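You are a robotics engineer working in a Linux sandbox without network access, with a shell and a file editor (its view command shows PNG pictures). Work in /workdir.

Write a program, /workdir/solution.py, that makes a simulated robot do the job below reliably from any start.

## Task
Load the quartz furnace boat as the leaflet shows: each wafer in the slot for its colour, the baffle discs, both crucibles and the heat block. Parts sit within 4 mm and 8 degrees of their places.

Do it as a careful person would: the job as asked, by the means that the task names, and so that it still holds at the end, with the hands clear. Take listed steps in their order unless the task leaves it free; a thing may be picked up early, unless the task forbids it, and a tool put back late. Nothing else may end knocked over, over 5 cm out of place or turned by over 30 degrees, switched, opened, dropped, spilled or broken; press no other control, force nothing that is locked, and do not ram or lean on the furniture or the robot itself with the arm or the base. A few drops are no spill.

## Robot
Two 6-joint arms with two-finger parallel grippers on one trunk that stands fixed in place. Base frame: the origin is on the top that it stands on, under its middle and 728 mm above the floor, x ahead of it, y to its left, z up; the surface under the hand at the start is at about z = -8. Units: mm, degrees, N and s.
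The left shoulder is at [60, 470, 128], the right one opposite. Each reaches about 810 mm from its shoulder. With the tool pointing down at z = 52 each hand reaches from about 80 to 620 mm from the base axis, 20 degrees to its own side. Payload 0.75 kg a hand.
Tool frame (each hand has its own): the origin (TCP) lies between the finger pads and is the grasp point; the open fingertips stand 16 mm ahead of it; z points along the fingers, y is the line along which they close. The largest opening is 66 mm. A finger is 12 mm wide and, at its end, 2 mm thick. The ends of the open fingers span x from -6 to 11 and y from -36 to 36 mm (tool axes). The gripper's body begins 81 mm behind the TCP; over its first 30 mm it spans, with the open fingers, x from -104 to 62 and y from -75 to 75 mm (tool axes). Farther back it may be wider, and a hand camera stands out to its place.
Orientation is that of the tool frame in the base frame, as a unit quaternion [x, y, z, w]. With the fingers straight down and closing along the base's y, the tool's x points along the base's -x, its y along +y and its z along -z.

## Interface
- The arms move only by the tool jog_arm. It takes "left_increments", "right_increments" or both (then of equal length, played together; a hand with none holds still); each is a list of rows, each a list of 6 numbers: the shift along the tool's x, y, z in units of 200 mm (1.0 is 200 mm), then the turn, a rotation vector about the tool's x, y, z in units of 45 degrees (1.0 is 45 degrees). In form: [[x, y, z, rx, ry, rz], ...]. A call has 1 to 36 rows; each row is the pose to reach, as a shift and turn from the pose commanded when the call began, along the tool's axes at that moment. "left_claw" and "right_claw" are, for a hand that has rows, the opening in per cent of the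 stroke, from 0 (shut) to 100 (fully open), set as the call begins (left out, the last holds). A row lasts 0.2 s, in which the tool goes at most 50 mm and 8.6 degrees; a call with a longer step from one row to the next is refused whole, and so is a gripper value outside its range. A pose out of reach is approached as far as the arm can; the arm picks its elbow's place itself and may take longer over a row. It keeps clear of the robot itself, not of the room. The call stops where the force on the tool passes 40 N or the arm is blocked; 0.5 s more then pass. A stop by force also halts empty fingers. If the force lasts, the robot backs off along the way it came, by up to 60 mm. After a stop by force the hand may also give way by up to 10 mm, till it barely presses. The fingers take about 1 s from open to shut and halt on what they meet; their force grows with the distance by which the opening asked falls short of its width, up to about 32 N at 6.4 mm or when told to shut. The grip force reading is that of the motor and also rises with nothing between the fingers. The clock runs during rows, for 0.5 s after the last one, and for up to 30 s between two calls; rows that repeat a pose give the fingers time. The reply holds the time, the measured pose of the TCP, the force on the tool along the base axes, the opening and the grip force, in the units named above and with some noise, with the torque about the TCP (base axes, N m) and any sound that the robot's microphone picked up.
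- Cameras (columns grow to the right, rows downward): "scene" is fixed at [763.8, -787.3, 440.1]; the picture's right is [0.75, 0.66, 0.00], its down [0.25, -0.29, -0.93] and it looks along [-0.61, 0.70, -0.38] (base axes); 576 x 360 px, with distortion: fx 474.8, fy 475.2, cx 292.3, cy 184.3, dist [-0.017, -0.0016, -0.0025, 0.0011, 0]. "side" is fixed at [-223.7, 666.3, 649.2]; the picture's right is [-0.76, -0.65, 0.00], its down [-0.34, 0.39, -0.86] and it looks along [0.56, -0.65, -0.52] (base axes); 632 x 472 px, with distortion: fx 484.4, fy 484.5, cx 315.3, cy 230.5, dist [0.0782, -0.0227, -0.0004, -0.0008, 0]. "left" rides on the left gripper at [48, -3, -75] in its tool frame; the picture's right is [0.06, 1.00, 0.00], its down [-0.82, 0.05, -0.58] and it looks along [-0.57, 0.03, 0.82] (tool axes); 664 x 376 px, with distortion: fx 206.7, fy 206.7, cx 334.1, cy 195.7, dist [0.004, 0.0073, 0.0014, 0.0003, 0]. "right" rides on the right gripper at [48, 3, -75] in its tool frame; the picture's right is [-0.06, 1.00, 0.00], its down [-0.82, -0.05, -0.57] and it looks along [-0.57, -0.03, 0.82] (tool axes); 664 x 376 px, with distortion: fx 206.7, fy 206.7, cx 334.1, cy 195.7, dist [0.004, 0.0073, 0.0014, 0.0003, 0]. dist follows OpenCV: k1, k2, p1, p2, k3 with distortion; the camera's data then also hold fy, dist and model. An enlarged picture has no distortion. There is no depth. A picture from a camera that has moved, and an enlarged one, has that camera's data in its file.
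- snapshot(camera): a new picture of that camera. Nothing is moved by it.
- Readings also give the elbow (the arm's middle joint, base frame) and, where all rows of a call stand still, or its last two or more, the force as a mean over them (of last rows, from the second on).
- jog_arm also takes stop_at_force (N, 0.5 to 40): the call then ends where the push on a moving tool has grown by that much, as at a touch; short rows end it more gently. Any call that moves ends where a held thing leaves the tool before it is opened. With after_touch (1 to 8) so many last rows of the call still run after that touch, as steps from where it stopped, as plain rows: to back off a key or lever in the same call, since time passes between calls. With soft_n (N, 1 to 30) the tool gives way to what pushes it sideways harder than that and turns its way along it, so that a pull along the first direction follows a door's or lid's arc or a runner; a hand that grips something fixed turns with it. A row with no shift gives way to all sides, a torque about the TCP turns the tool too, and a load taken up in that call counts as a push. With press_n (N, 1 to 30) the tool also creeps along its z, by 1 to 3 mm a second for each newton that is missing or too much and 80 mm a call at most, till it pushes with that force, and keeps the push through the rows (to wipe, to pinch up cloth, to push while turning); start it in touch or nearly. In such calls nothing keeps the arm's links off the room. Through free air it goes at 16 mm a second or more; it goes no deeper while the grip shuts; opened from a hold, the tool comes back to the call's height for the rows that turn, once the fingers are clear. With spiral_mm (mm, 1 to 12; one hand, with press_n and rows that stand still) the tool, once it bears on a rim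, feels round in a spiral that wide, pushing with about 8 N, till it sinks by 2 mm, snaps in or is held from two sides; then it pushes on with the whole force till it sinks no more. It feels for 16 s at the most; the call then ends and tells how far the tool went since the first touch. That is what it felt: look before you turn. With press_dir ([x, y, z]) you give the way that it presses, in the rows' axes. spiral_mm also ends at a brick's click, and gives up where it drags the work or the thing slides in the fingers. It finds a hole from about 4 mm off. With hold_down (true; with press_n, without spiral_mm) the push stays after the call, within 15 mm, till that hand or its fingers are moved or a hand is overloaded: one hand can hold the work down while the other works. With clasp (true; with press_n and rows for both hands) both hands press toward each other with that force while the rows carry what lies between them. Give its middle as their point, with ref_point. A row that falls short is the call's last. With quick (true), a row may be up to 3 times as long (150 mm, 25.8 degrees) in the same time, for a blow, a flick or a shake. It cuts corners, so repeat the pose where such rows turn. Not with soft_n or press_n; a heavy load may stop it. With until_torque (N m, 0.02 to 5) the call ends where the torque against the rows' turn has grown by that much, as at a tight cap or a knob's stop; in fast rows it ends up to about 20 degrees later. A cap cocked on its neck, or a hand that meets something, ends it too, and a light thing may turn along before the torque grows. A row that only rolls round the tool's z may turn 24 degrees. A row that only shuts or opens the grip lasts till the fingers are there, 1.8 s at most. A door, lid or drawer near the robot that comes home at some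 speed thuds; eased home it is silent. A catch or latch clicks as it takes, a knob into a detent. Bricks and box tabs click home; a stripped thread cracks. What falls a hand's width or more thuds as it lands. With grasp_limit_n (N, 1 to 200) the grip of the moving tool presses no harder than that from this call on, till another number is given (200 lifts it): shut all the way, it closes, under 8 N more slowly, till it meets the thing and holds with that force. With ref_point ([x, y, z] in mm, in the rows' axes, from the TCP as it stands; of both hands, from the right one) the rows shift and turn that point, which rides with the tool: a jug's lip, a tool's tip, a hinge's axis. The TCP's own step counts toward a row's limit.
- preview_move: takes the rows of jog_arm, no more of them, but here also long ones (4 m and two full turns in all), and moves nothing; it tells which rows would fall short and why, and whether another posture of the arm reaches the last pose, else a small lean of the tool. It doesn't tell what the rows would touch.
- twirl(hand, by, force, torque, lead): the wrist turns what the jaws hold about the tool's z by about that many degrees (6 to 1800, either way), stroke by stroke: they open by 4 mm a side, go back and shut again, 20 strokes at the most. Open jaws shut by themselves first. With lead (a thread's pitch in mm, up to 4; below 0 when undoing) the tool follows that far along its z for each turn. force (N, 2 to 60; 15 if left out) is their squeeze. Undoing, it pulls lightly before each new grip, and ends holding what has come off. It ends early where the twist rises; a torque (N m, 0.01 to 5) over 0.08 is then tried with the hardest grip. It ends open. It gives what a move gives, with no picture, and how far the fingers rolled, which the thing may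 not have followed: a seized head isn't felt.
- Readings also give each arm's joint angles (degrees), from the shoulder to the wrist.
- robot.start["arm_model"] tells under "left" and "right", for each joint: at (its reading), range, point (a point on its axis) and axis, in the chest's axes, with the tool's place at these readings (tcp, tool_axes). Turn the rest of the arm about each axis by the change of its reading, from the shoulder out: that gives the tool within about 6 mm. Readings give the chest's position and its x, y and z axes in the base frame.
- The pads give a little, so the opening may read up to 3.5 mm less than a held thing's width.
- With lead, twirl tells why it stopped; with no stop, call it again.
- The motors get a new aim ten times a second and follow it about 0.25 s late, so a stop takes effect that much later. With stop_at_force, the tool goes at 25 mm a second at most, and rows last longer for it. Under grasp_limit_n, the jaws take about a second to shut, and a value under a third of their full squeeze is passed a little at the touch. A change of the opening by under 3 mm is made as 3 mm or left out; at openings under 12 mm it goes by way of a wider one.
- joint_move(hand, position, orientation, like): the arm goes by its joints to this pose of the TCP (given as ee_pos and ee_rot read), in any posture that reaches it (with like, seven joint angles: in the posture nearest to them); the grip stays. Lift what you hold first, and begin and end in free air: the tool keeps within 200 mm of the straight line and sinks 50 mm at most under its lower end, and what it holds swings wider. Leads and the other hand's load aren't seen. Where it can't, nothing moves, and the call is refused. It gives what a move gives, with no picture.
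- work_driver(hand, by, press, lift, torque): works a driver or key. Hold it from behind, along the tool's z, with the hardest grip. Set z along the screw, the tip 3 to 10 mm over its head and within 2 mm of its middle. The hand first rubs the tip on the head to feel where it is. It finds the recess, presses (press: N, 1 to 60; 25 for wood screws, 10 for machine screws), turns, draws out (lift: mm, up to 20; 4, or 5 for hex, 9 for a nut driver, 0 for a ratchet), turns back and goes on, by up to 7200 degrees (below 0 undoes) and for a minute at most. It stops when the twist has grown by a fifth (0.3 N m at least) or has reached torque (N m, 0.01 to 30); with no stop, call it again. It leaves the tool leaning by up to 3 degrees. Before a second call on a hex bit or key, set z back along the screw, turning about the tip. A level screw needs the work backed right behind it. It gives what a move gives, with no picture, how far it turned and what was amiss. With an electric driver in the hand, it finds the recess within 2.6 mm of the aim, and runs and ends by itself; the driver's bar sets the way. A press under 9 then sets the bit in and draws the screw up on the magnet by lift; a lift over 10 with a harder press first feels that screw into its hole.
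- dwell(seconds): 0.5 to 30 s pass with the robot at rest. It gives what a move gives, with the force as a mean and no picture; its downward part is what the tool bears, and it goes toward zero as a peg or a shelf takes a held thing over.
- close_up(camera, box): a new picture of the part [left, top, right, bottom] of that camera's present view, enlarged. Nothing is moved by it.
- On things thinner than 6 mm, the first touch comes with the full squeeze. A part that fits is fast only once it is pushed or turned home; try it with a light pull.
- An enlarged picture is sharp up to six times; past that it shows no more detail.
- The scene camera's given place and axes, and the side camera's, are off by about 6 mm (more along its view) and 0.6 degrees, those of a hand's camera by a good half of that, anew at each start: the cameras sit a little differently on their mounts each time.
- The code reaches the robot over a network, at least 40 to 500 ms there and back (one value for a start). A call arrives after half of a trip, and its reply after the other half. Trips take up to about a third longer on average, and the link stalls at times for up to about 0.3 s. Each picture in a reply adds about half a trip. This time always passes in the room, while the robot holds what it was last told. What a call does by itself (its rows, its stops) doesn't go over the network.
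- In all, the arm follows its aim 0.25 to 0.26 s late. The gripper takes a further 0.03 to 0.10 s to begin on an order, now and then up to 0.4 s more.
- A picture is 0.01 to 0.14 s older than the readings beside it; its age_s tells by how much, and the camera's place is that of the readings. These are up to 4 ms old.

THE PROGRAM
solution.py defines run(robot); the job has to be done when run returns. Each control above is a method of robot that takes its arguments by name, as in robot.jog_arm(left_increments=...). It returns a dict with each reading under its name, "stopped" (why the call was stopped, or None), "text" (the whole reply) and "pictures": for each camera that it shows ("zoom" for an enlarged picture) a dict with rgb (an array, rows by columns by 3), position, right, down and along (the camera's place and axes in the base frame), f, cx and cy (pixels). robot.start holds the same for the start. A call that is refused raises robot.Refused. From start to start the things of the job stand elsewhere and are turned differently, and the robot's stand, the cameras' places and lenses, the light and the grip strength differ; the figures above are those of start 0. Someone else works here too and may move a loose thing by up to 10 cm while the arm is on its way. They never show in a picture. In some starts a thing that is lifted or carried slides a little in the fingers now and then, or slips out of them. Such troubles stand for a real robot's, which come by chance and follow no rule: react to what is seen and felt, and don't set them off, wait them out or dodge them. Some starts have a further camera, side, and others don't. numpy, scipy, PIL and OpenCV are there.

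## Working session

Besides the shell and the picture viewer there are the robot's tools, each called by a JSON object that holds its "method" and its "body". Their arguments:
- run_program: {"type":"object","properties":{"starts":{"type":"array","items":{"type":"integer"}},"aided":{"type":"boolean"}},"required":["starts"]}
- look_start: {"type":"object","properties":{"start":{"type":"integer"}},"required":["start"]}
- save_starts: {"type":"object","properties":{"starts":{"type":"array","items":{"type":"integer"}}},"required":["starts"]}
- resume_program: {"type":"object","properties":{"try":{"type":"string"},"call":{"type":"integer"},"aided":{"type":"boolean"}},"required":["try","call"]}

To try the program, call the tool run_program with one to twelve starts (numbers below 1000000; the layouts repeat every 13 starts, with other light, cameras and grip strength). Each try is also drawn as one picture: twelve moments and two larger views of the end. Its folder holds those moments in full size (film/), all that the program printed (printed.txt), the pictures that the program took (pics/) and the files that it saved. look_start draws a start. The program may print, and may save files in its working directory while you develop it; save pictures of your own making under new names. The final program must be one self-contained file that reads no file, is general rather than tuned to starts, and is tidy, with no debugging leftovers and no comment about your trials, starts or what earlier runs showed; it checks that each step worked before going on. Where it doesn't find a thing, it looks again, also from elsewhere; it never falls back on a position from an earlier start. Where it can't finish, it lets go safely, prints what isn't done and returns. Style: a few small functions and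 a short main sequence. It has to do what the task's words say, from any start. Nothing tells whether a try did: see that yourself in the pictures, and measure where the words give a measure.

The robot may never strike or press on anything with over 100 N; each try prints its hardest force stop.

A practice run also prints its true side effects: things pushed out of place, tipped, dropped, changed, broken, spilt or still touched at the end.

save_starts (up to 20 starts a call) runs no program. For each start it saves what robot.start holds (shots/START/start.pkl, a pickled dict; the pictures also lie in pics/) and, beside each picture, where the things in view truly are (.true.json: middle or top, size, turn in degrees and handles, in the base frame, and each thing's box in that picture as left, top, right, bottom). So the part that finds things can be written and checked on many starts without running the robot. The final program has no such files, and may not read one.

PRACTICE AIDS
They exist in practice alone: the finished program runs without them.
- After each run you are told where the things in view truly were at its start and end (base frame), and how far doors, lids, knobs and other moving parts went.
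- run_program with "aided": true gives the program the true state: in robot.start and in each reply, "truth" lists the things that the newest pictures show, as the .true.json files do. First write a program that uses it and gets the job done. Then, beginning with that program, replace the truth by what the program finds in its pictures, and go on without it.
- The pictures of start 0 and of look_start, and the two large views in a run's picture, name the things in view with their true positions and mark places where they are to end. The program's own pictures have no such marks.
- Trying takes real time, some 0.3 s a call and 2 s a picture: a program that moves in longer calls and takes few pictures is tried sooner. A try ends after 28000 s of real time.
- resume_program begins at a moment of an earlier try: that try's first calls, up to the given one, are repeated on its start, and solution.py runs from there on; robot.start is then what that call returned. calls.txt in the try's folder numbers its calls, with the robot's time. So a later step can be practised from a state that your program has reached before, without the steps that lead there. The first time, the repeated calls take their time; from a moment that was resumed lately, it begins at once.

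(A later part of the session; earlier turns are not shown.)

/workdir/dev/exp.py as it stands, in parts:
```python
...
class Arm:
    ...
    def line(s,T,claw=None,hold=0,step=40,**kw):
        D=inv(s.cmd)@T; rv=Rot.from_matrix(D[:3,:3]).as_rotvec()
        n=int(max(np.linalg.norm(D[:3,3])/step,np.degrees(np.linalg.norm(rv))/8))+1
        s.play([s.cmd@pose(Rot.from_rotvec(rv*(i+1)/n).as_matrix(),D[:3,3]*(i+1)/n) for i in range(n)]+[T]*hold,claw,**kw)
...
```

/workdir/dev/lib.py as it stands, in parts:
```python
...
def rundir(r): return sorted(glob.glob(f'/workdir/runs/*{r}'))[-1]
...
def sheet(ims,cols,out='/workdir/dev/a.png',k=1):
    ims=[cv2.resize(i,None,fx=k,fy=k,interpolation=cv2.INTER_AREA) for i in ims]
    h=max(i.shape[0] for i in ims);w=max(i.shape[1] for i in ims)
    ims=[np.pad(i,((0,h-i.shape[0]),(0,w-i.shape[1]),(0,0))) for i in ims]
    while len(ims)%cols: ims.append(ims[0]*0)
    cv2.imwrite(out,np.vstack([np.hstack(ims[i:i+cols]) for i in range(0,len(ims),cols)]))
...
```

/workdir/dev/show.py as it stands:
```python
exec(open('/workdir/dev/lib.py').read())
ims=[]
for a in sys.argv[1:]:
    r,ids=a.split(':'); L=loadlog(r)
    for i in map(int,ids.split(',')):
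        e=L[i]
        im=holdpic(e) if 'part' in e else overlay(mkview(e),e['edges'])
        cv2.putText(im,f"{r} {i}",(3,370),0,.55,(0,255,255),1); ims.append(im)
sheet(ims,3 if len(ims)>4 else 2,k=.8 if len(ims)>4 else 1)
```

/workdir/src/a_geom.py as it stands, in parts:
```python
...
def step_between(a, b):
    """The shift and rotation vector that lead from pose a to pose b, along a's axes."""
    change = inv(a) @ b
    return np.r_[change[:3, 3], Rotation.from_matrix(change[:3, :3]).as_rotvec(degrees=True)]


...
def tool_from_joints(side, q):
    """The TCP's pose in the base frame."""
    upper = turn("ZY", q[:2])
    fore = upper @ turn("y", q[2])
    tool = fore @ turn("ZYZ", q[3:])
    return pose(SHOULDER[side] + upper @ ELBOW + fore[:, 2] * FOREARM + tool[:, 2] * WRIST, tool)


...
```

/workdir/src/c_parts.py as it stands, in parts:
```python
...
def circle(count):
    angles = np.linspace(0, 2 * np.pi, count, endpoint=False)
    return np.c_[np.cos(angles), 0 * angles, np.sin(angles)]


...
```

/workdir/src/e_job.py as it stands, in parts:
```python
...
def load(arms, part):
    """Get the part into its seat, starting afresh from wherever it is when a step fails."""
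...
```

```bash
cd /workdir && tail -12 runs/015_start113/dev.txt; cat runs/015_start113/printed.txt; tail -8 runs/015_start113/calls.txt | cut -c1-300; echo; grep -n "TROUBLE\|REPLY" runs/015_start117/dev.txt; cat runs/015_start117/printed.txt
```

```text
[4 7s] match#0 fit 1.00 n 164 innov [-2.94  0.29  0.8  -0.02  0.07 -0.23] maha 1.0 hand  cpu 0.2
[6 9s] match#1 fit 0.96 n 169 innov [-0.12  0.06  0.06  0.02  0.04  0.01] maha 0.8 hand  cpu 0.1
[7 9s] match#2 fit 0.97 n 1090 innov [-9.12 -0.22  1.38 -0.06  2.82 -0.01] maha 1.2 hand [-12.72  25.21 190.13] cpu 0.2
[8 9s] match#3 fit 0.98 n 1090 innov [ 0.01 -0.01  0.   -0.   -0.    0.  ] maha 0.0 hand [-12.73  25.2  190.13] cpu 0.2
[10 16s] match#4 fit 0.90 n 309 innov [ 1.85  5.26  0.22 -0.54  0.21 -0.24] maha 0.7 hand [ 100.14 -306.66  126.38] cpu 0.2
[13 26s] match#5 fit 0.95 n 133 innov [-0.31 -1.39 -1.05  0.03 -0.14  0.22] maha 0.8 hand [-133.37  269.34  126.75] cpu 0.1
[16 33s] match#6 fit 0.98 n 683 innov [-0.3  -0.02  0.18 -0.01  0.05 -0.05] maha 0.4 hand [-85.03  62.94 206.33] cpu 0.2
[18 37s] match#7 fit 0.92 n 894 innov [0.02 0.33 0.49 0.05 0.08 0.07] maha 0.5 hand [ 31.48  13.53 276.67] cpu 0.2
Stopped, as the right arm refuses a move: row 2 steps farther than a row can; nothing moved. Not loaded: oxide crucible, sulfur crucible, heat block, coated wafer of slot 6, coated wafer of slot 8, baffle disc of slot 1, coated wafer of slot 7, dummy wafer of slot 2, coated wafer of slot 3, dummy wafer of slot 9, baffle disc of slot 10, coated wafer of slot 4, coated wafer of slot 5
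12 26.4 s jog_arm
13 26.5 s close_up
14 28.2 s jog_arm
15 32.9 s jog_arm
16 33.0 s close_up
17 37.1 s jog_arm
18 37.2 s close_up
19 42.7 s jog_arm

220:[242 464s] TROUBLE oxide crucible the left camera does not find the boat
236:[278 540s] TROUBLE oxide crucible something is in the left hand's way
oxide crucible: the left camera does not find the boat
oxide crucible: something is in the left hand's way
```

```bash
cd /workdir && cat > dev/j1.py <<'E'
exec(open('/workdir/dev/lib.py').read())
J=pickle.load(open(rundir(sys.argv[1])+'/jogs.pkl','rb'))
a,b=int(sys.argv[2]),int(sys.argv[3])
for e in J:
    if a<=e['call']<=b:
        print(e['call'],e['side'],'n',len(e['commands']),'dt %.1f'%(e['t1']-e['t0']),'q0',e['q0'].round(1),'q1',e['q1'].round(1),'lag',(e['q1']-e['commands'][-1]).round(2),e['force'], e['posture'])
        if len(sys.argv)>4: print(e['commands'].round(1))
E
python3 dev/j1.py 015_start113 14 30
```

```text
14 right n 1 dt 1.8 q0 [ 78.5  23.1  83.7   4.5  36.9 -10.5] q1 [ 78.5  23.2  83.6   4.7  36.9 -10.8] lag [ 0.01  0.25  0.96 -0.37 -0.09  0.28] [-1.5, -7.5, 0.2] [78.5, 23.2, 0.0, 83.6, 4.7, 37.0, -10.9]
15 right n 33 dt 4.7 q0 [ 78.5  23.2  83.6   4.7  36.9 -10.8] q1 [70.8  3.2 89.3 -5.3 82.3 40. ] lag [ 21.25  12.35  -3.77 -12.56 -18.97 -11.8 ] [3.8, 9.6, 2.2] [70.9, 3.2, 0.0, 89.2, -5.4, 82.4, 40.0]
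17 right n 15 dt 4.2 q0 [70.9  3.2 89.3 -5.4 82.4 40.3] q1 [47.8  6.7 71.2  3.  97.8 36.8] lag [ 28.13  12.74 -12.31  -7.16 -15.64  -7.22] [-7.1, -7.8, -7.6] [47.8, 6.7, 0.0, 71.2, 3.0, 97.9, 36.8]
19 right n 11 dt 0.0 q0 [47.8  6.7 71.1  2.9 97.9 36.9] q1 [47.8  6.7 71.1  2.9 97.9 36.9] lag [ 34.79  22.41 -29.67  18.7   27.71 -12.21] None [47.8, 6.7, 0.0, 71.2, 3.0, 97.9, 36.8]
19 right n 21 dt 5.6 q0 [47.8  6.7 71.1  2.9 97.9 36.9] q1 [ 16.4  -9.2 109.7   1.6  61.6   9.8] lag [ 37.53  20.33  -8.28   3.99 -27.23   5.39] [7.6, 2.8, 1.4] [16.4, -9.3, 0.0, 109.7, 1.5, 61.6, 9.9]
```

```bash
cd /workdir; python3 dev/j1.py 015_start113 15 15 v; cat runs/015_start113/calls.txt; ls runs/015_start113/pics | head -30
```

```text
15 right n 33 dt 4.7 q0 [ 78.5  23.2  83.6   4.7  36.9 -10.8] q1 [70.8  3.2 89.3 -5.3 82.3 40. ] lag [ 21.25  12.35  -3.77 -12.56 -18.97 -11.8 ] [3.8, 9.6, 2.2] [70.9, 3.2, 0.0, 89.2, -5.4, 82.4, 40.0]
[[ 78.5  22.9  82.7   5.   37.  -11.1]
 [ 78.6  21.5  83.6   4.   37.3 -10. ]
 [ 78.7  20.6  84.1   3.1  37.8  -8.6]
 [ 78.9  19.9  84.6   1.7  38.7  -6.3]
 [ 79.   19.   85.1  -0.1  39.9  -3.3]
 [ 79.2  17.9  85.7  -2.   41.6   0.2]
 [ 79.4  16.7  86.2  -4.   43.7   3.9]
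 [ 79.5  15.4  86.7  -5.9  46.3   7.8]
 [ 79.6  14.1  87.2  -7.5  49.2  11.7]
 [ 79.3  12.7  87.5  -8.7  52.4  15.4]
 [ 79.1  11.4  87.8  -9.6  55.9  19.1]
 [ 78.7  10.1  87.9 -10.1  59.5  22.5]
 [ 78.2   8.8  88.1 -10.3  63.2  25.7]
 [ 77.4   7.5  88.2  -9.8  67.   28.7]
 [ 76.5   6.2  88.3  -9.3  70.6  31.6]
 [ 75.3   4.9  88.4  -8.6  74.2  34.2]
 [ 73.8   3.6  88.6  -7.6  77.6  36.7]
 [ 72.2   2.2  88.8  -6.4  80.8  39. ]
 [ 70.3   0.9  89.2  -5.2  83.7  41.1]
 [ 68.3  -0.4  89.5  -3.8  86.4  43. ]
 [ 66.2  -1.7  90.   -2.3  88.9  44.7]
 [ 63.9  -2.9  90.4  -0.9  91.2  46.2]
 [ 61.6  -4.1  90.9   0.6  93.2  47.5]
 [ 59.3  -5.2  91.3   1.9  95.   48.6]
 [ 57.1  -6.2  91.7   3.2  96.6  49.6]
 [ 55.1  -7.1  92.1   4.3  98.   50.3]
 [ 53.3  -7.8  92.4   5.3  99.2  50.9]
 [ 51.8  -8.4  92.7   6.1 100.1  51.3]
 [ 50.6  -8.8  92.9   6.7 100.7  51.6]
 [ 49.9  -9.1  93.    7.1 101.2  51.8]
 [ 49.6  -9.2  93.    7.2 101.3  51.8]
 [ 49.6  -9.2  93.    7.2 101.3  51.8]
 [ 49.6  -9.2  93.    7.2 101.3  51.8]]
1 1.1 s joint_move
2 6.0 s jog_arm
3 6.8 s jog_arm
4 7.0 s close_up
5 8.7 s jog_arm
6 8.8 s close_up
7 9.1 s close_up
8 9.5 s close_up
9 16.5 s jog_arm
10 16.6 s close_up
11 24.8 s jog_arm
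12 26.4 s jog_arm
13 26.5 s close_up
14 28.2 s jog_arm
15 32.9 s jog_arm
16 33.0 s close_up
17 37.1 s jog_arm
18 37.2 s close_up
19 42.7 s jog_arm
000_left.json
000_left.png
000_right.json
000_right.png
000_scene.json
000_scene.png
000_side.json
000_side.png
005_zoom.json
005_zoom.png
007_zoom.json
007_zoom.png
008_zoom.json
008_zoom.png
009_zoom.json
009_zoom.png
012_zoom.json
012_zoom.png
016_zoom.json
016_zoom.png
020_zoom.json
020_zoom.png
022_zoom.json
022_zoom.png
```

View /workdir/runs/015_start113/film.png

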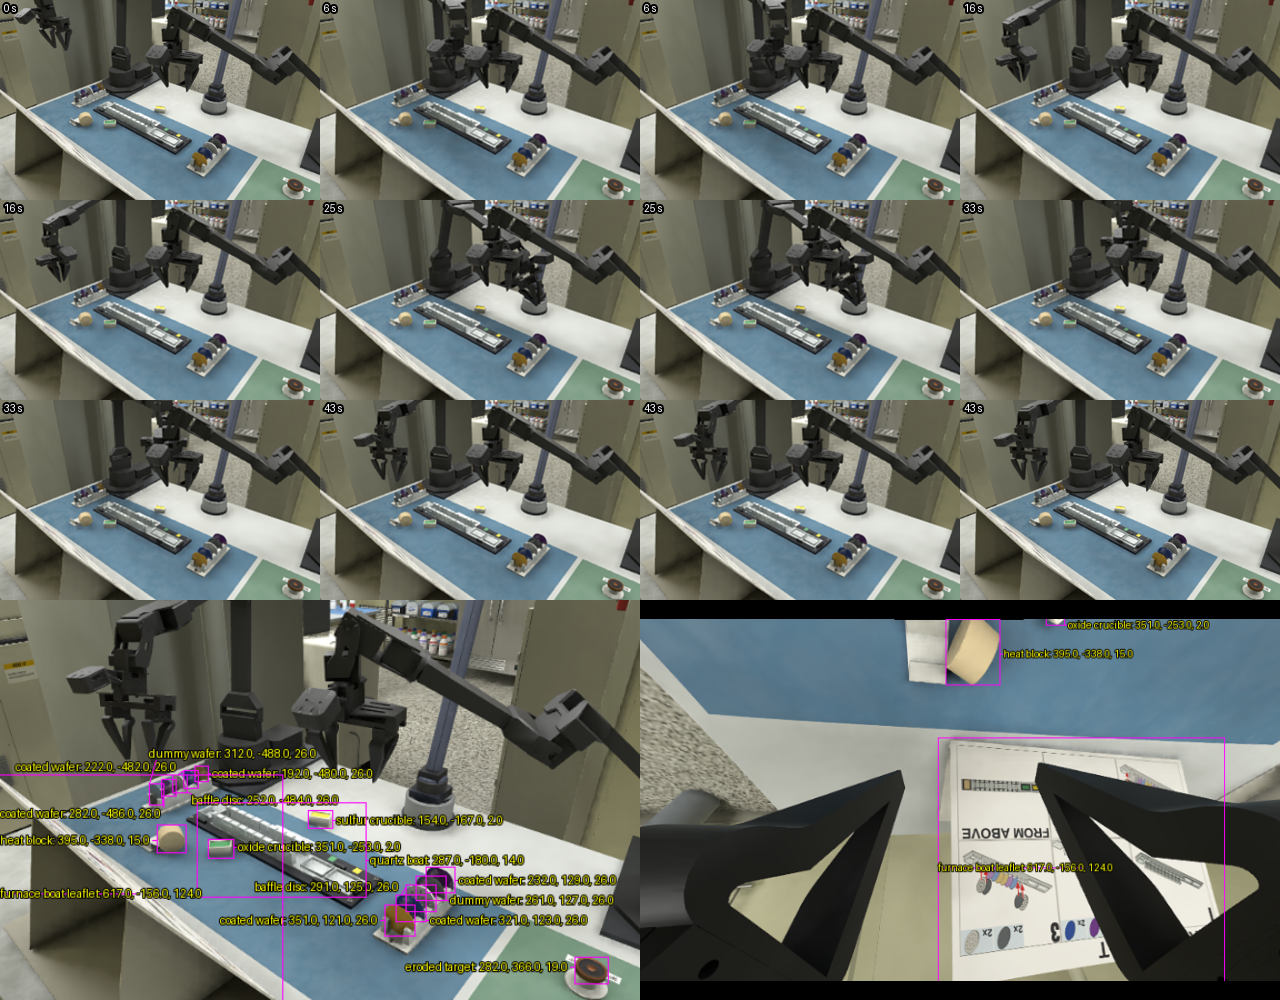

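```bash
cd /workdir
cat > dev/j2.py <<'E'
exec(open('/workdir/dev/lib.py').read())
import matplotlib
E
python3 -c "import matplotlib" ; cat > dev/j2.py <<'E'
exec(open('/workdir/dev/lib.py').read())
for r in sorted(glob.glob('/workdir/runs/%s*'%sys.argv[1])):
    J=pickle.load(open(r+'/jogs.pkl','rb'))
    for side in ('right','left'):
        L=np.array([e['q1']-e['commands'][-1] for e in J if e['side']==side and e['force'] is not None])
        if len(L)==0: continue
        print(r[-12:],side,len(L),'lo',np.percentile(L,2,axis=0).round(2),'hi',np.percentile(L,98,axis=0).round(2), 'max',abs(L).max(0).round(1))
E
python3 dev/j2.py 015; sed -n 205,240p runs/015_start117/dev.txt | cut -c1-200
```

```text
015_start109 right 237 lo [-0.39 -0.12 -0.63 -0.47 -0.7  -0.67] hi [0.27 2.79 1.34 0.43 0.77 0.48] max [0.4 3.2 1.7 0.9 1.  1. ]
015_start109 left 29 lo [-0.31  0.03 -0.47 -0.24 -0.54 -0.65] hi [0.2  3.16 1.18 0.29 0.49 0.45] max [0.4 3.2 1.4 0.3 0.7 0.7]
015_start113 right 10 lo [ -1.46  -0.32 -11.59 -11.59 -25.74 -10.98] hi [35.84 18.97  1.29  3.25  0.38  4.53] max [37.5 20.3 12.3 12.6 27.2 11.8]
015_start114 right 214 lo [-0.42 -0.24 -0.47 -0.43 -0.73 -0.58] hi [0.28 2.97 1.36 0.39 0.56 0.51] max [0.6 3.2 1.6 0.6 0.9 0.9]
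015_start114 left 21 lo [-0.34 -0.03 -0.58 -0.31 -0.52 -0.44] hi [0.16 2.72 1.13 0.33 0.7  0.47] max [0.4 2.8 1.2 0.4 0.8 0.5]
015_start115 right 6 lo [-23.06 -23.28   0.42  -0.18  -0.23 -19.64] hi [ 0.24  0.15 34.91  2.43  4.3   0.45] max [25.5 25.8 38.7  2.6  4.8 21.7]
015_start116 right 224 lo [-0.26 -0.18 -0.46 -0.71 -0.41 -0.5 ] hi [0.35 3.23 0.91 0.33 0.7  0.53] max [0.5 3.5 1.1 1.  0.8 0.7]
015_start117 right 193 lo [-0.32 -0.27 -0.32 -0.4  -0.56 -0.51] hi [0.3  2.75 1.21 0.39 0.61 0.43] max [0.4 3.2 1.4 0.6 0.9 0.7]
015_start117 left 47 lo [-0.32 -0.12 -0.22 -0.25 -0.88 -0.44] hi [0.3  2.64 2.1  0.23 0.53 0.56] max [0.3 2.6 2.1 0.3 1.  0.6]
015_start118 right 186 lo [-0.27 -0.26 -0.51 -0.33 -0.37 -0.47] hi [0.31 2.91 1.   0.33 0.76 0.45] max [0.4 3.  1.3 0.4 0.9 0.7]
015_start119 right 6 lo [-24.43 -33.91   0.03   0.01  -0.27 -21.38] hi [-0.04  0.11 49.93  3.85  3.65  0.22] max [27.1 37.6 55.4  4.2  4.  23.6]
015_start120 right 202 lo [-0.35 -0.17 -0.33 -0.41 -0.66 -0.55] hi [0.36 2.8  1.3  0.41 0.42 0.54] max [0.4 3.1 1.8 1.  0.7 1.2]
015_start120 left 24 lo [-0.31  0.1  -0.23 -0.39 -0.45 -0.47] hi [0.29 2.67 1.09 0.23 0.35 0.39] max [0.3 2.8 1.1 0.4 0.5 0.7]
015_start121 right 64 lo [ -0.5   -0.28  -5.92  -5.59  -8.82 -13.33] hi [15.    6.51  1.22  0.68  1.17  1.11] max [20.5  7.9  8.   7.9 12.1 18.5]
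015_start123 right 6 lo [-25.14 -18.63   0.65  -0.63  -0.12 -19.42] hi [ 0.28  0.15 24.61  1.38 10.94  0.68] max [27.8 20.6 27.2  1.4 12.1 21.4]
015_start124 right 6 lo [-21.96 -23.08   0.13  -1.05   0.24 -19.16] hi [ 0.05  0.15 31.37  3.73  7.34  0.97] max [24.1 25.6 34.7  4.1  8.1 21.1]
[225 434s] match#122 fit 0.94 n 404 innov [-0.07 -0.1  -0.07  0.    0.01  0.06] maha 0.2 hand [ 0.42 62.19 78.18] cpu 0.2
[225 434s] ridge 0.64
[225 434s] hold#123 [ 0.  0.  0.  0. -0.  0.] true-est [-0.4 -0.2 -0.3]
[227 437s] match#124 fit 0.95 n 311 innov [-0.53 -0.27  0.14  0.03 -0.03  0.05] maha 0.5 hand [ 0.05 61.67 48.28] cpu 0.2
[227 437s] ridge 0.72
[227 437s] hold#125 [ 0.  0.  0.  0. -0.  0.] true-est [-0.   0.3 -0.4]
[227 437s] down baffle disc of slot 10 [ 0.17 -0.32  0.66] in_hand [-0.12  0.    6.92]
[231 443s] match#126 fit 0.99 n 578 innov [ 0.61  0.46  0.01 -0.07  0.04 -0.09] maha 0.6 hand [ -1.1   -6.58 119.95] cpu 0.2
[231 443s] match#127 fit 0.92 n 113 innov [-0.53 -0.27  0.4   0.01  0.27  0.08] maha 0.9 hand  cpu 0.1
[231 443s] SEATED baffle disc of slot 10 (array([ 0.13, -0.34,  0.16, -0.26, -0.  , -0.09]), np.True_)
[231 443s] PART oxide crucible [-211.22  271.26   11.9 ]
[231 443s] plan oxide crucible left [-84.   5.   0.] [90.  5.  0.]
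[236 458s] match#128 fit 0.16 n 147 innov [-1.47  6.02 15.91 -0.06 -0.01 -0.05] maha 3.8 hand  cpu 0.2
[239 461s] match#129 fit 0.16 n 147 innov [-1.42  5.7  15.62 -0.    0.01 -0.15] maha 3.7 hand  cpu 0.1
[242 464s] match#130 fit 0.00 n 146 innov [-1.4   5.66 15.61  0.03  0.   -0.14] maha 3.7 hand  cpu 0.1
[242 464s] TROUBLE oxide crucible the left camera does not find the boat
[242 464s] plan oxide crucible left [-84.   5.   0.] [90.  5.  0.]
[246 475s] match#131 fit 0.14 n 147 innov [-1.49  5.92 15.77 -0.08 -0.01 -0.03] maha 3.8 hand  cpu 0.1
[249 478s] match#132 fit 0.17 n 147 innov [-1.45  5.85 15.84 -0.11  0.02 -0.16] maha 3.8 hand  cpu 0.1
[252 481s] match#133 fit 0.98 n 146 innov [-1.54  4.23 14.72 -0.08  0.13 -0.12] maha 3.5 hand  cpu 0.1
[254 483s] match#134 fit 0.90 n 166 innov [ 0.09  0.05  0.07  0.02 -0.02 -0.01] maha 1.0 hand  cpu 0.0
[255 483s] match#135 fit 0.97 n 587 innov [-5.41  0.44 -0.1   0.22  2.06  0.1 ] maha 1.2 hand [-58.34 133.53 151.57] cpu 0.1
[258 492s] match#136 fit 0.00 n 28 innov [-0.  0. -0. -0. -0. -0.] maha 0.0 hand [-210.7   269.44   93.  ] cpu 0.0
[260 494s] match#137 fit 0.00 n 4 innov [ 0.  0. -0. -0.  0.  0.] maha 0.0 hand [-210.46  267.88   42.37] cpu 0.0
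[262 496s] match#138 fit 0.00 n 0 innov [ 0. -0.  0.  0.  0.  0.] maha 0.0 hand [-213.02  270.05   12.31] cpu 0.0
[263 498s] opening 25.0 miss [ 0.42 -0.9  -0.67 -0.06  0.   -0.43]
[267 513s] match#139 fit 0.98 n 114 innov [ 1.42 -2.18 -0.43  0.3  -0.11 -0.03] maha 0.8 hand [  1.6  108.81 121.29] cpu 0.1
[267 513s] hold#140 [ 0.7  -0.02  0.74  0.01 -0.79 -0.29] true-est [ 0.2  0.6 -0.3]
[269 516s] match#141 fit 0.94 n 80 innov [-0.21 -0.77 -0.04  0.1  -0.02 -0.2 ] maha 0.5 hand [ -0.47 111.51  37.78] cpu 0.1
[269 516s] hold#142 [ 0.05 -0.03 -0.04  0.02 -0.15  0.03] true-est [-0.6  1.1  0.2]
[275 534s] match#143 fit 0.00 n 4 innov [ 0.  0.  0.  0. -0.  0.] maha 0.0 hand [-211.25  269.47   42.37] cpu 0.0
[278 540s] TROUBLE oxide crucible something is in the left hand's way
[278 540s] plan oxide crucible left [-82.   5.   0.] [90.  5.  0.]
[281 544s] match#144 fit 0.00 n 28 innov [ 0.  0.  0.  0. -0.  0.] maha 0.0 hand [-211.65  268.02   91.06] cpu 0.0
[283 545s] match#145 fit 0.00 n 4 innov [-0.  0.  0. -0.  0.  0.] maha 0.0 hand [-211.37  266.85   41.87] cpu 0.0
[285 548s] match#146 fit 0.00 n 0 innov [ 0.  0. -0. -0.  0.  0.] maha 0.0 hand [-212.15  268.31   12.57] cpu 0.0Traceback (most recent call last):
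  File "<string>", line 1, in <module>
    import matplotlib
ModuleNotFoundError: No module named 'matplotlib'
```

```bash
cd /workdir && cat > dev/j3.py <<'E'
exec(open('/workdir/dev/lib.py').read())
import re
D=[]
for r in sorted(glob.glob('/workdir/runs/01[2-5]*')):
    try: L=open(r+'/dev.txt').read().split('\n')
    except: continue
    for l in L:
        m=re.search(r'fit (\S+) n (\d+) innov \[(.*?)\] maha (\S+) hand  cpu',l)
        if m and int(m[2])>=140 and float(m[1])>.8:
            d=np.array(m[3].split(),float)
            if norm(d[:3])>1.8: D.append(d); print(r[-12:],m[1],m[2],d)
D=np.array(D); print(D.mean(0),D.std(0),abs(D).max(0))
E
python3 dev/j3.py | tail -60; python3 dev/show.py 015_start117:128,132,133,134,141,142; python3 dev/j1.py 015_start117 264 280 | cut -c1-190
```

```text
s/012_start0 1.00 153 [-0.05 -6.15  1.31 -0.15 -0.12 -0.13]
s/012_start0 0.95 172 [-1.14  3.71 -0.73 -0.17  0.06  0.2 ]
s/012_start2 1.00 156 [-4.51 -0.34  5.61 -0.23 -0.37  0.14]
s/012_start4 0.97 172 [ 1.8   1.89 -0.5   0.01 -0.43  0.09]
s/012_start4 0.97 168 [-0.23  2.96  1.15  0.19  0.41 -0.41]
s/012_start9 0.90 158 [ 2.9  -0.23  5.56 -0.05 -0.18  0.22]
s/013_start0 1.00 153 [-0.01 -6.12  1.31 -0.13 -0.15 -0.14]
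s/013_start0 0.97 172 [-1.12  3.71 -0.73 -0.16  0.05  0.21]
s/013_start1 1.00 155 [-0.51 -3.32  2.89  0.33 -0.4   0.58]
/013_start15 1.00 173 [-0.75  1.66 -4.97  0.06 -0.33  0.43]
/013_start15 0.96 159 [-0.68 -0.17  3.23  0.19  0.53  0.26]
/013_start19 1.00 158 [ 1.36 -2.52  2.66  0.06 -0.18  0.39]
/013_start24 1.00 163 [-0.05  2.35  4.02  0.39 -0.25 -0.4 ]
/013_start25 1.00 164 [ 0.68  1.01  3.6  -0.07 -0.66 -0.22]
014_start101 0.91 158 [ 2.59 -2.74  2.85  0.14 -0.13  0.06]
014_start101 0.90 174 [-4.61  5.88 -4.39  0.03  0.49 -0.03]
014_start102 0.97 171 [ 0.07  2.69 -0.15  0.26 -0.45  0.14]
014_start102 0.97 171 [-0.61  3.05 -0.71  0.07  0.34  0.03]
014_start103 0.92 165 [ 5.07 -2.1  -2.02 -0.08 -0.42  0.07]
014_start104 1.00 162 [-3.15 -2.09 -0.97 -0.35 -0.23 -0.23]
014_start104 0.94 161 [0.92 0.2  2.93 0.02 0.12 0.23]
014_start105 0.99 167 [-1.26 -1.44 -3.15 -0.01 -0.06  0.4 ]
014_start106 1.00 162 [-0.29  1.68  4.74  0.3  -0.45  0.23]
014_start106 1.00 173 [-0.27  4.15 -2.47  0.05  0.16 -0.38]
014_start107 0.92 166 [ 3.52 -1.06 -0.78  0.14 -0.37  0.53]
014_start107 0.93 162 [ 0.4   2.21  3.4   0.27 -0.02  0.1 ]
014_start108 0.98 173 [ 3.19  0.9  -6.62 -0.25 -0.14  0.3 ]
014_start108 0.97 174 [-2.04  7.79 -1.43 -0.16  0.09  0.03]
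014_start109 0.99 162 [ 0.64 -1.97  1.42 -0.   -0.38  0.36]
014_start109 0.95 170 [ 0.84  4.74  1.07 -0.25  0.23  0.07]
014_start110 0.98 174 [ 1.98  2.7  -1.88  0.13 -0.26  0.02]
014_start111 1.00 164 [-0.18 -2.2  -1.12  0.15 -0.21 -0.11]
014_start112 0.94 170 [ 1.6  -1.17 -3.84 -0.34 -0.24  0.49]
015_start109 0.99 162 [ 0.64 -2.    1.42 -0.02 -0.38  0.36]
015_start109 0.94 170 [ 0.84  4.71  1.06 -0.26  0.22  0.06]
015_start113 1.00 164 [-2.94  0.29  0.8  -0.02  0.07 -0.23]
015_start114 0.87 160 [-0.1  -0.52  3.85 -0.06 -0.09 -0.46]
015_start114 0.91 172 [-0.25  3.03  0.    0.01 -0.07  0.04]
015_start115 0.99 174 [ 1.33  2.96 -1.65  0.06 -0.37  0.33]
015_start116 0.92 171 [ 1.34 -0.76 -3.21 -0.02 -0.14 -0.04]
015_start117 1.00 166 [-2.41 -1.89 -3.59 -0.13 -0.5  -0.1 ]
015_start117 0.98 146 [-1.54  4.23 14.72 -0.08  0.13 -0.12]
015_start118 1.00 172 [ 4.35  1.76 -5.12 -0.07 -0.07  0.29]
015_start119 1.00 155 [-0.51 -1.53  5.17  0.1  -0.16  0.09]
015_start120 0.87 164 [-1.59  1.45  3.02  0.11 -0.25  0.38]
015_start121 0.97 173 [-0.43  0.88 -3.18 -0.28 -0.1  -0.16]
015_start123 0.99 167 [-1.14  0.9   1.22 -0.06 -0.22 -0.3 ]
015_start124 1.00 165 [ 1.86  1.28  3.55 -0.31 -0.41 -0.38]
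[ 0.12  0.72  0.61 -0.01 -0.13  0.07] [1.97 2.86 3.65 0.18 0.26 0.27] [ 5.07  7.79 14.72  0.39  0.66  0.58]
264 left n 7 dt 2.1 q0 [-86.9  15.  110.7  -0.   57.4 -10.4] q1 [-86.7  12.2 108.4  -0.3  62.5 -10.1] lag [-0.09  2.13  0.7  -0.05 -0.26 -0.43] [-1.0, 0.9, -6.3] [86.7, 12.3, 0.0, 108.5, 0.3
265 left n 36 dt 7.9 q0 [-86.7  12.2 108.4  -0.3  62.5 -10.1] q1 [ -68.6   24.7   72.8   -4.1   79.8 -101.9] lag [-0.3   0.1   1.11  0.03 -0.17  0.11] [-5.0, 10.8, -2.8] [68.6, 24.8, 0.0, 72
266 left n 23 dt 5.3 q0 [ -68.6   24.7   72.8   -4.1   79.8 -101.9] q1 [ -64.3   41.5   44.2   -1.2   88.1 -159.7] lag [-0.2   0.62  0.56 -0.09  0.04  0.18] [-6.5, 13.1, -5.2] [64.3, 41.4, 0
268 left n 7 dt 2.7 q0 [ -64.3   41.4   44.3   -1.1   88.  -159.7] q1 [ -64.4   42.6   58.2   -1.3   73.5 -159.6] lag [ 0.11  0.15  0.76  0.1  -0.37 -0.25] [0.1, 1.7, 1.6] [64.4, 42.6, 0.0, 
270 left n 2 dt 1.5 q0 [ -64.4   42.6   58.1   -1.3   73.7 -159.4] q1 [ -64.4   43.    58.    -1.4   73.7 -159.3] lag [ 0.05  0.05  1.69 -0.08 -0.87 -0.08] [-6.7, 12.2, -1.7] [64.4, 43.0, 0.
271 left n 2 dt 1.1 q0 [ -64.4   43.    58.    -1.4   73.7 -159.3] q1 [ -64.4   43.3   56.7   -1.    74.8 -159.5] lag [ 0.08  0.2   1.22  0.16 -0.37  0.11] [-5.2, 13.5, -2.0] [64.4, 43.2, 0.
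272 left n 2 dt 1.2 q0 [ -64.4   43.3   56.7   -1.    74.8 -159.5] q1 [ -64.4   43.3   58.2   -1.4   73.9 -159.4] lag [-0.16  1.41  0.59  0.07 -0.11 -0.18] [4.6, -8.1, 4.2] [64.4, 43.3, 0.0,
273 left n 36 dt 7.9 q0 [ -64.4   43.3   58.2   -1.4   73.9 -159.4] q1 [-74.4  17.   85.7  -2.5  78.  -63.7] lag [ 0.26  2.43 -0.16 -0.13  0.22 -0.2 ] [3.2, -10.2, -0.5] [74.4, 17.0, 0.0, 85
274 left n 28 dt 6.2 q0 [-74.4  17.   85.7  -2.5  78.  -63.7] q1 [-86.9  11.5 109.1   0.1  61.3 -10.2] lag [ 0.32  0.15 -0.14 -0.09  0.22 -0.  ] [0.9, -1.5, 2.8] [86.9, 11.5, 0.0, 109.1, -0.
276 left n 11 dt 3.2 q0 [-86.9  11.5 109.2   0.1  61.2 -10.1] q1 [-87.2  14.6 111.2   0.3  56.1 -10.4] lag [ 0.17  0.02 -0.11 -0.07  0.34  0.09] [0.5, -3.7, 7.6] [87.1, 14.6, 0.0, 111.2, -0.
277 left n 1 dt 1.1 q0 [-87.2  14.6 111.2   0.3  56.1 -10.4] q1 [-87.2  14.8 111.4   0.2  55.9 -10.3] lag [ 0.18  0.3   0.01 -0.18  0.18  0.24] [0.1, 2.0, 1.7] [87.2, 14.9, 0.0, 111.2, -0.3,
278 left n 7 dt 2.1 q0 [-87.2  14.8 111.4   0.2  55.9 -10.3] q1 [-87.1  12.2 108.7   0.4  61.3 -10.4] lag [-0.09  2.07  0.72 -0.03 -0.31  0.06] [-1.0, -1.1, -5.3] [87.1, 12.2, 0.0, 108.7, -0
279 left n 1 dt 1.9 q0 [-87.1  12.2 108.7   0.4  61.3 -10.4] q1 [-87.   12.2 108.4   0.3  61.6 -10.2] lag [-0.01  2.01  0.49 -0.12  0.06  0.19] [-0.1, 1.4, -4.7] [87.0, 12.2, 0.0, 108.4, -0.
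280 left n 5 dt 1.7 q0 [-87.   12.2 108.4   0.3  61.6 -10.2] q1 [-87.    8.4 103.3   0.3  71.3 -10.3] lag [-0.19  1.73  1.    0.3  -0.3  -0.5 ] [0.3, -0.6, -5.7] [87.0, 8.3, 0.0, 103.4, -0.3
```

View /workdir/dev/a.png

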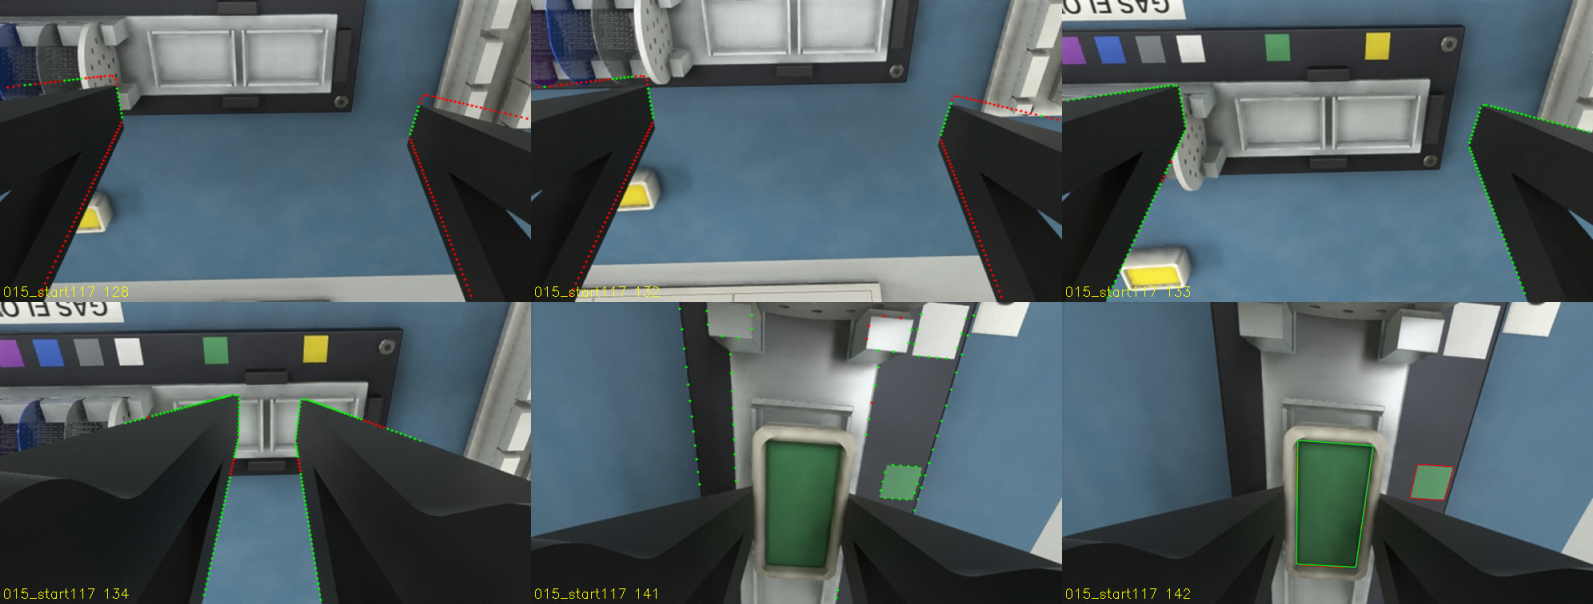

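```bash
cd /workdir
cat > dev/j4.py <<'E'
exec(open('/workdir/dev/lib.py').read())
R=[]
for r in ['109','114','116','117','118','120']:
    for e in pickle.load(open(rundir('015_start'+r)+'/jogs.pkl','rb')):
        if e['force'] is not None: e['run']=int(r); R.append(e)
def scatter(x,y,c,xr,yr,label):
    im=np.full((380,520,3),255,np.uint8)
    f=lambda a,b:(int((a-xr[0])/(xr[1]-xr[0])*520),int(380-(b-yr[0])/(yr[1]-yr[0])*380))
    for v in np.arange(np.ceil(yr[0]),yr[1]): cv2.line(im,f(xr[0],v),f(xr[1],v),(200,200,200) if v else (0,0,0))
    for v in np.arange(np.ceil(xr[0]),xr[1]): cv2.line(im,f(v,yr[0]),f(v,yr[1]),(200,200,200) if v else (0,0,0))
    for a,b,k in zip(x,y,c): cv2.circle(im,f(a,b),2,k,-1)
    cv2.putText(im,label,(4,15),0,.5,(0,0,0)); return im
ims=[]
for j in (1,2,4):
    E=[e for e in R if len(e['commands'])>=5 and abs(e['commands'][-1][j]-e['commands'][-5][j])>0.4 and abs(e['q1'][j]-e['q0'][j])>1.5]
    g=lambda q:(np.sin(np.radians(q[1]+11))+np.sin(np.radians(q[1]+q[2]))) if j==1 else np.sin(np.radians(q[1]+q[2]))+0.4*np.sin(np.radians(q[1]+q[2]+q[4])) if j==2 else 1+np.sin(np.radians(q[1]+q[2]+q[4]))
    ims.append(scatter([g(e['q1']) for e in E],[e['q1'][j]-e['commands'][-1][j] for e in E],[(0,0,255) if e['commands'][-1][j]>e['commands'][-5][j] else (255,0,0) for e in E],(0,2),(-1.2,3.8),'long j%d lag vs load'%j))
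for j in (1,2,4):
    E=[e for e in R if 2<=len(e['commands'])<=3]
    ims.append(scatter([e['q0'][j]-e['commands'][-1][j] for e in E],[e['q1'][j]-e['q0'][j] for e in E],[tuple(int(v) for v in cv2.applyColorMap(np.uint8([[np.clip((e['q0'][1]+15)*3.5,0,255)]]),cv2.COLORMAP_JET)[0,0]) for e in E],(-2.5,4),(-2.5,2.5),'short j%d dq vs (q0-cmd)'%j))
sheet(ims,3)
E
python3 dev/j4.py
```

```text
(no output)
```

View /workdir/dev/a.png

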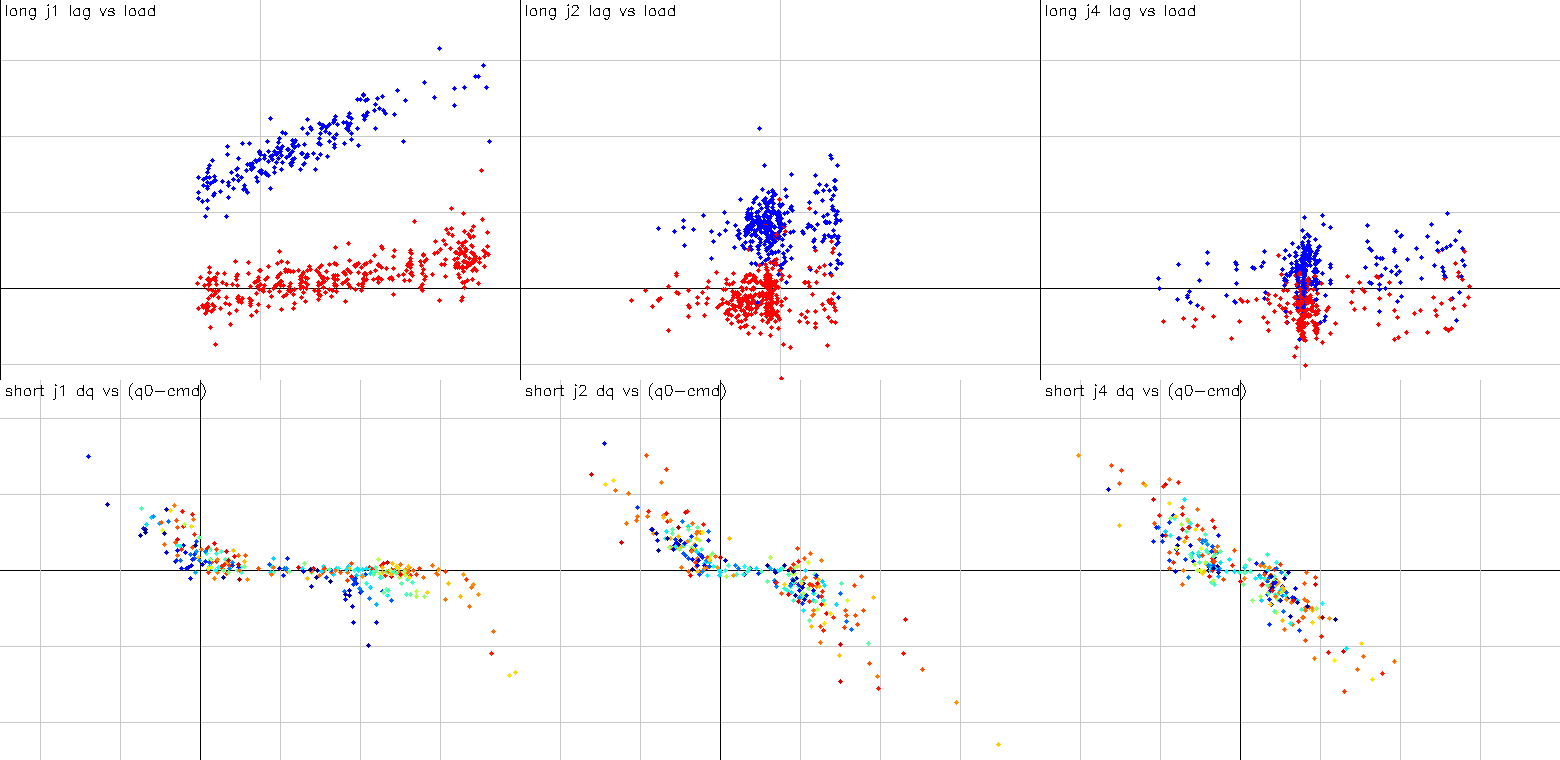

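```bash
cd /workdir && cat > dev/j5.py <<'E'
exec(open('/workdir/dev/lib.py').read())
for r in sorted(glob.glob('/workdir/runs/%s*'%sys.argv[1])):
    J=pickle.load(open(r+'/jogs.pkl','rb'))
    for side in ('right','left'):
        E=[e for e in J if e['side']==side]
        if not E: continue
        Q=np.vstack([e['commands'] for e in E]); C=np.concatenate([[e['call']]*len(e['commands']) for e in E])
        P=np.array([tool_from_joints(side,q)[:3,3] for q in Q])
        st=max((abs(step_between(tool_from_joints(side,a),tool_from_joints(side,b))).reshape(2,3)**2).sum(1)[1]**.5 for e in E for a,b in zip([e['c0'],*e['commands']],e['commands']))
        print(r[-8:],side,'qmin',Q.min(0).round(),'qmax',Q.max(0).round(),'q2min at',C[Q[:,1].argmin()],Q[Q[:,1].argmin(),0].round(),'xyz',P.min(0).round(),P.max(0).round(),'maxturn %.1f'%st)
E
python3 dev/j5.py 015; ls shots | head -40; python3 - <<'E'
import pickle,glob
for f in sorted(glob.glob('/workdir/shots/*/start.pkl'),key=lambda s:int(s.split('/')[-2])):
    s=pickle.load(open(f,'rb')); print(f.split('/')[-2],s['left_ee_pos'],s['right_ee_pos'])
E
```

```text
start109 right qmin [   3.  -21.   20.  -25.   39. -131.] qmax [ 78.  53. 142.  38. 114. 145.] q2min at 233 8.0 xyz [ 173. -446.   31.] [579. 169. 292.] maxturn 5.6
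start109 left qmin [ -64.  -24.   38.   -4.   56. -155.] qmax [  0.  44. 113.   1. 101.  -0.] q2min at 325 0.0 xyz [288. -24.  24.] [379. 473. 242.] maxturn 5.1
start113 right qmin [-21. -30.  83. -16.  37. -89.] qmax [ 80.  23. 124.  12. 113.  57.] q2min at 19 -21.0 xyz [ 165. -555.  135.] [420. 103. 325.] maxturn 18.8
start114 right qmin [ -41.  -37.   39.  -18.   35. -167.] qmax [ 81.  47. 143.  28. 111. 160.] q2min at 102 2.0 xyz [ 145. -531.   27.] [461. 129. 292.] maxturn 5.6
start114 left qmin [ -70.  -24.   33.  -13.   62. -159.] qmax [  3.  49. 112.   9. 106.  96.] q2min at 273 3.0 xyz [240. -63.  25.] [443. 472. 248.] maxturn 5.0
start115 right qmin [  5. -20.  55.  -4.  50. -80.] qmax [ 77.  38. 112.  12.  91.  57.] q2min at 12 12.0 xyz [ 181. -459.  141.] [453. 165. 241.] maxturn 5.1
start116 right qmin [   5.  -20.   23.  -20.   29. -159.] qmax [ 76.  55. 140.  58. 113. 151.] q2min at 154 20.0 xyz [ 196. -448.   28.] [501. 183. 291.] maxturn 5.5
start117 right qmin [   2.  -22.   37.  -28.   43. -138.] qmax [ 77.  51. 143.  32. 115. 159.] q2min at 82 43.0 xyz [ 166. -455.   32.] [431. 150. 290.] maxturn 5.1
start117 left qmin [ -87.  -24.   16.   -5.   56. -160.] qmax [ -0.  49. 112.   1. 114.  -0.] q2min at 302 -1.0 xyz [ 78. -44.  28.] [309. 470. 248.] maxturn 5.0
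start118 right qmin [ -52.  -43.   42.  -16.   36. -153.] qmax [ 81.  46. 148.  33. 113. 164.] q2min at 96 -7.0 xyz [ 136. -539.   23.] [498. 108. 290.] maxturn 5.2
start119 right qmin [  5. -21.  50.  -0.  51. -71.] qmax [ 80.  41. 115.  14.  92.  57.] q2min at 12 15.0 xyz [ 152. -446.  139.] [359. 178. 240.] maxturn 4.9
start120 right qmin [  4. -24.  19. -26.  33. -83.] qmax [ 79.  55. 142.  43. 113. 154.] q2min at 305 27.0 xyz [ 157. -461.   18.] [421. 186. 286.] maxturn 5.4
start120 left qmin [ -66.  -23.   64.   -1.   60. -148.] qmax [ -1.  34. 112.   5.  94. 167.] q2min at 303 -1.0 xyz [254.  36.  23.] [417. 476. 247.] maxturn 5.0
start121 right qmin [  3. -22.  28. -16.  37. -86.] qmax [ 80.  51. 114.  34. 118.  67.] q2min at 89 23.0 xyz [ 145. -453.   42.] [478. 209. 290.] maxturn 5.4
start123 right qmin [  4. -20.  74.  -1.  45. -89.] qmax [ 77.  28. 114.  15.  91.  57.] q2min at 12 13.0 xyz [ 163. -453.  134.] [456. 117. 236.] maxturn 5.2
start124 right qmin [  2. -21.  73.  -0.  42. -85.] qmax [ 75.  28. 117.  17.  90.  57.] q2min at 12 17.0 xyz [ 190. -450.  137.] [399. 122. 240.] maxturn 4.9
0
1
10
11
12
13
130004
1304
14
15
17
2
24
26
3
30
4
5
6
7
8
9
0 [395.9, 471.0, 261.3] [328.9, -494.4, 265.6]
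1 [290.0, -8.9, 212.5] [305.3, -395.2, 280.2]
2 [353.4, 31.6, 219.8] [315.4, -324.4, 245.7]
3 [290.5, -8.6, 219.3] [268.5, -321.3, 338.9]
4 [351.4, 52.2, 239.4] [339.5, -244.6, 259.4]
5 [396.5, 469.9, 271.7] [359.8, -461.0, 276.3]
6 [290.1, -1.2, 211.5] [332.4, -455.0, 331.3]
7 [395.9, 469.7, 274.4] [344.4, -486.4, 278.7]
8 [396.5, 469.3, 283.7] [314.3, -442.4, 287.6]
9 [396.0, 469.8, 236.2] [261.1, -402.4, 240.4]
10 [395.9, 469.8, 204.1] [395.2, -471.3, 203.7]
11 [289.7, 14.5, 211.3] [285.9, -209.5, 280.5]
12 [396.2, 470.8, 274.9] [369.8, -437.8, 279.2]
13 [395.3, 470.7, 204.3] [369.4, -403.7, 312.5]
14 [500.4, 471.3, 203.1] [395.1, -469.5, 203.7]
15 [349.8, 59.2, 236.3] [383.3, -402.0, 285.6]
17 [347.3, 70.4, 217.3] [322.3, -267.0, 275.2]
24 [349.0, 61.7, 214.4] [273.0, -226.3, 316.5]
26 [395.6, 470.9, 204.3] [282.1, -309.3, 333.5]
30 [285.4, 53.6, 263.8] [301.7, -290.1, 340.7]
1304 [346.5, 75.3, 219.3] [433.4, -335.7, 221.3]
130004 [352.9, 40.8, 221.3] [308.0, -283.4, 334.5]
```

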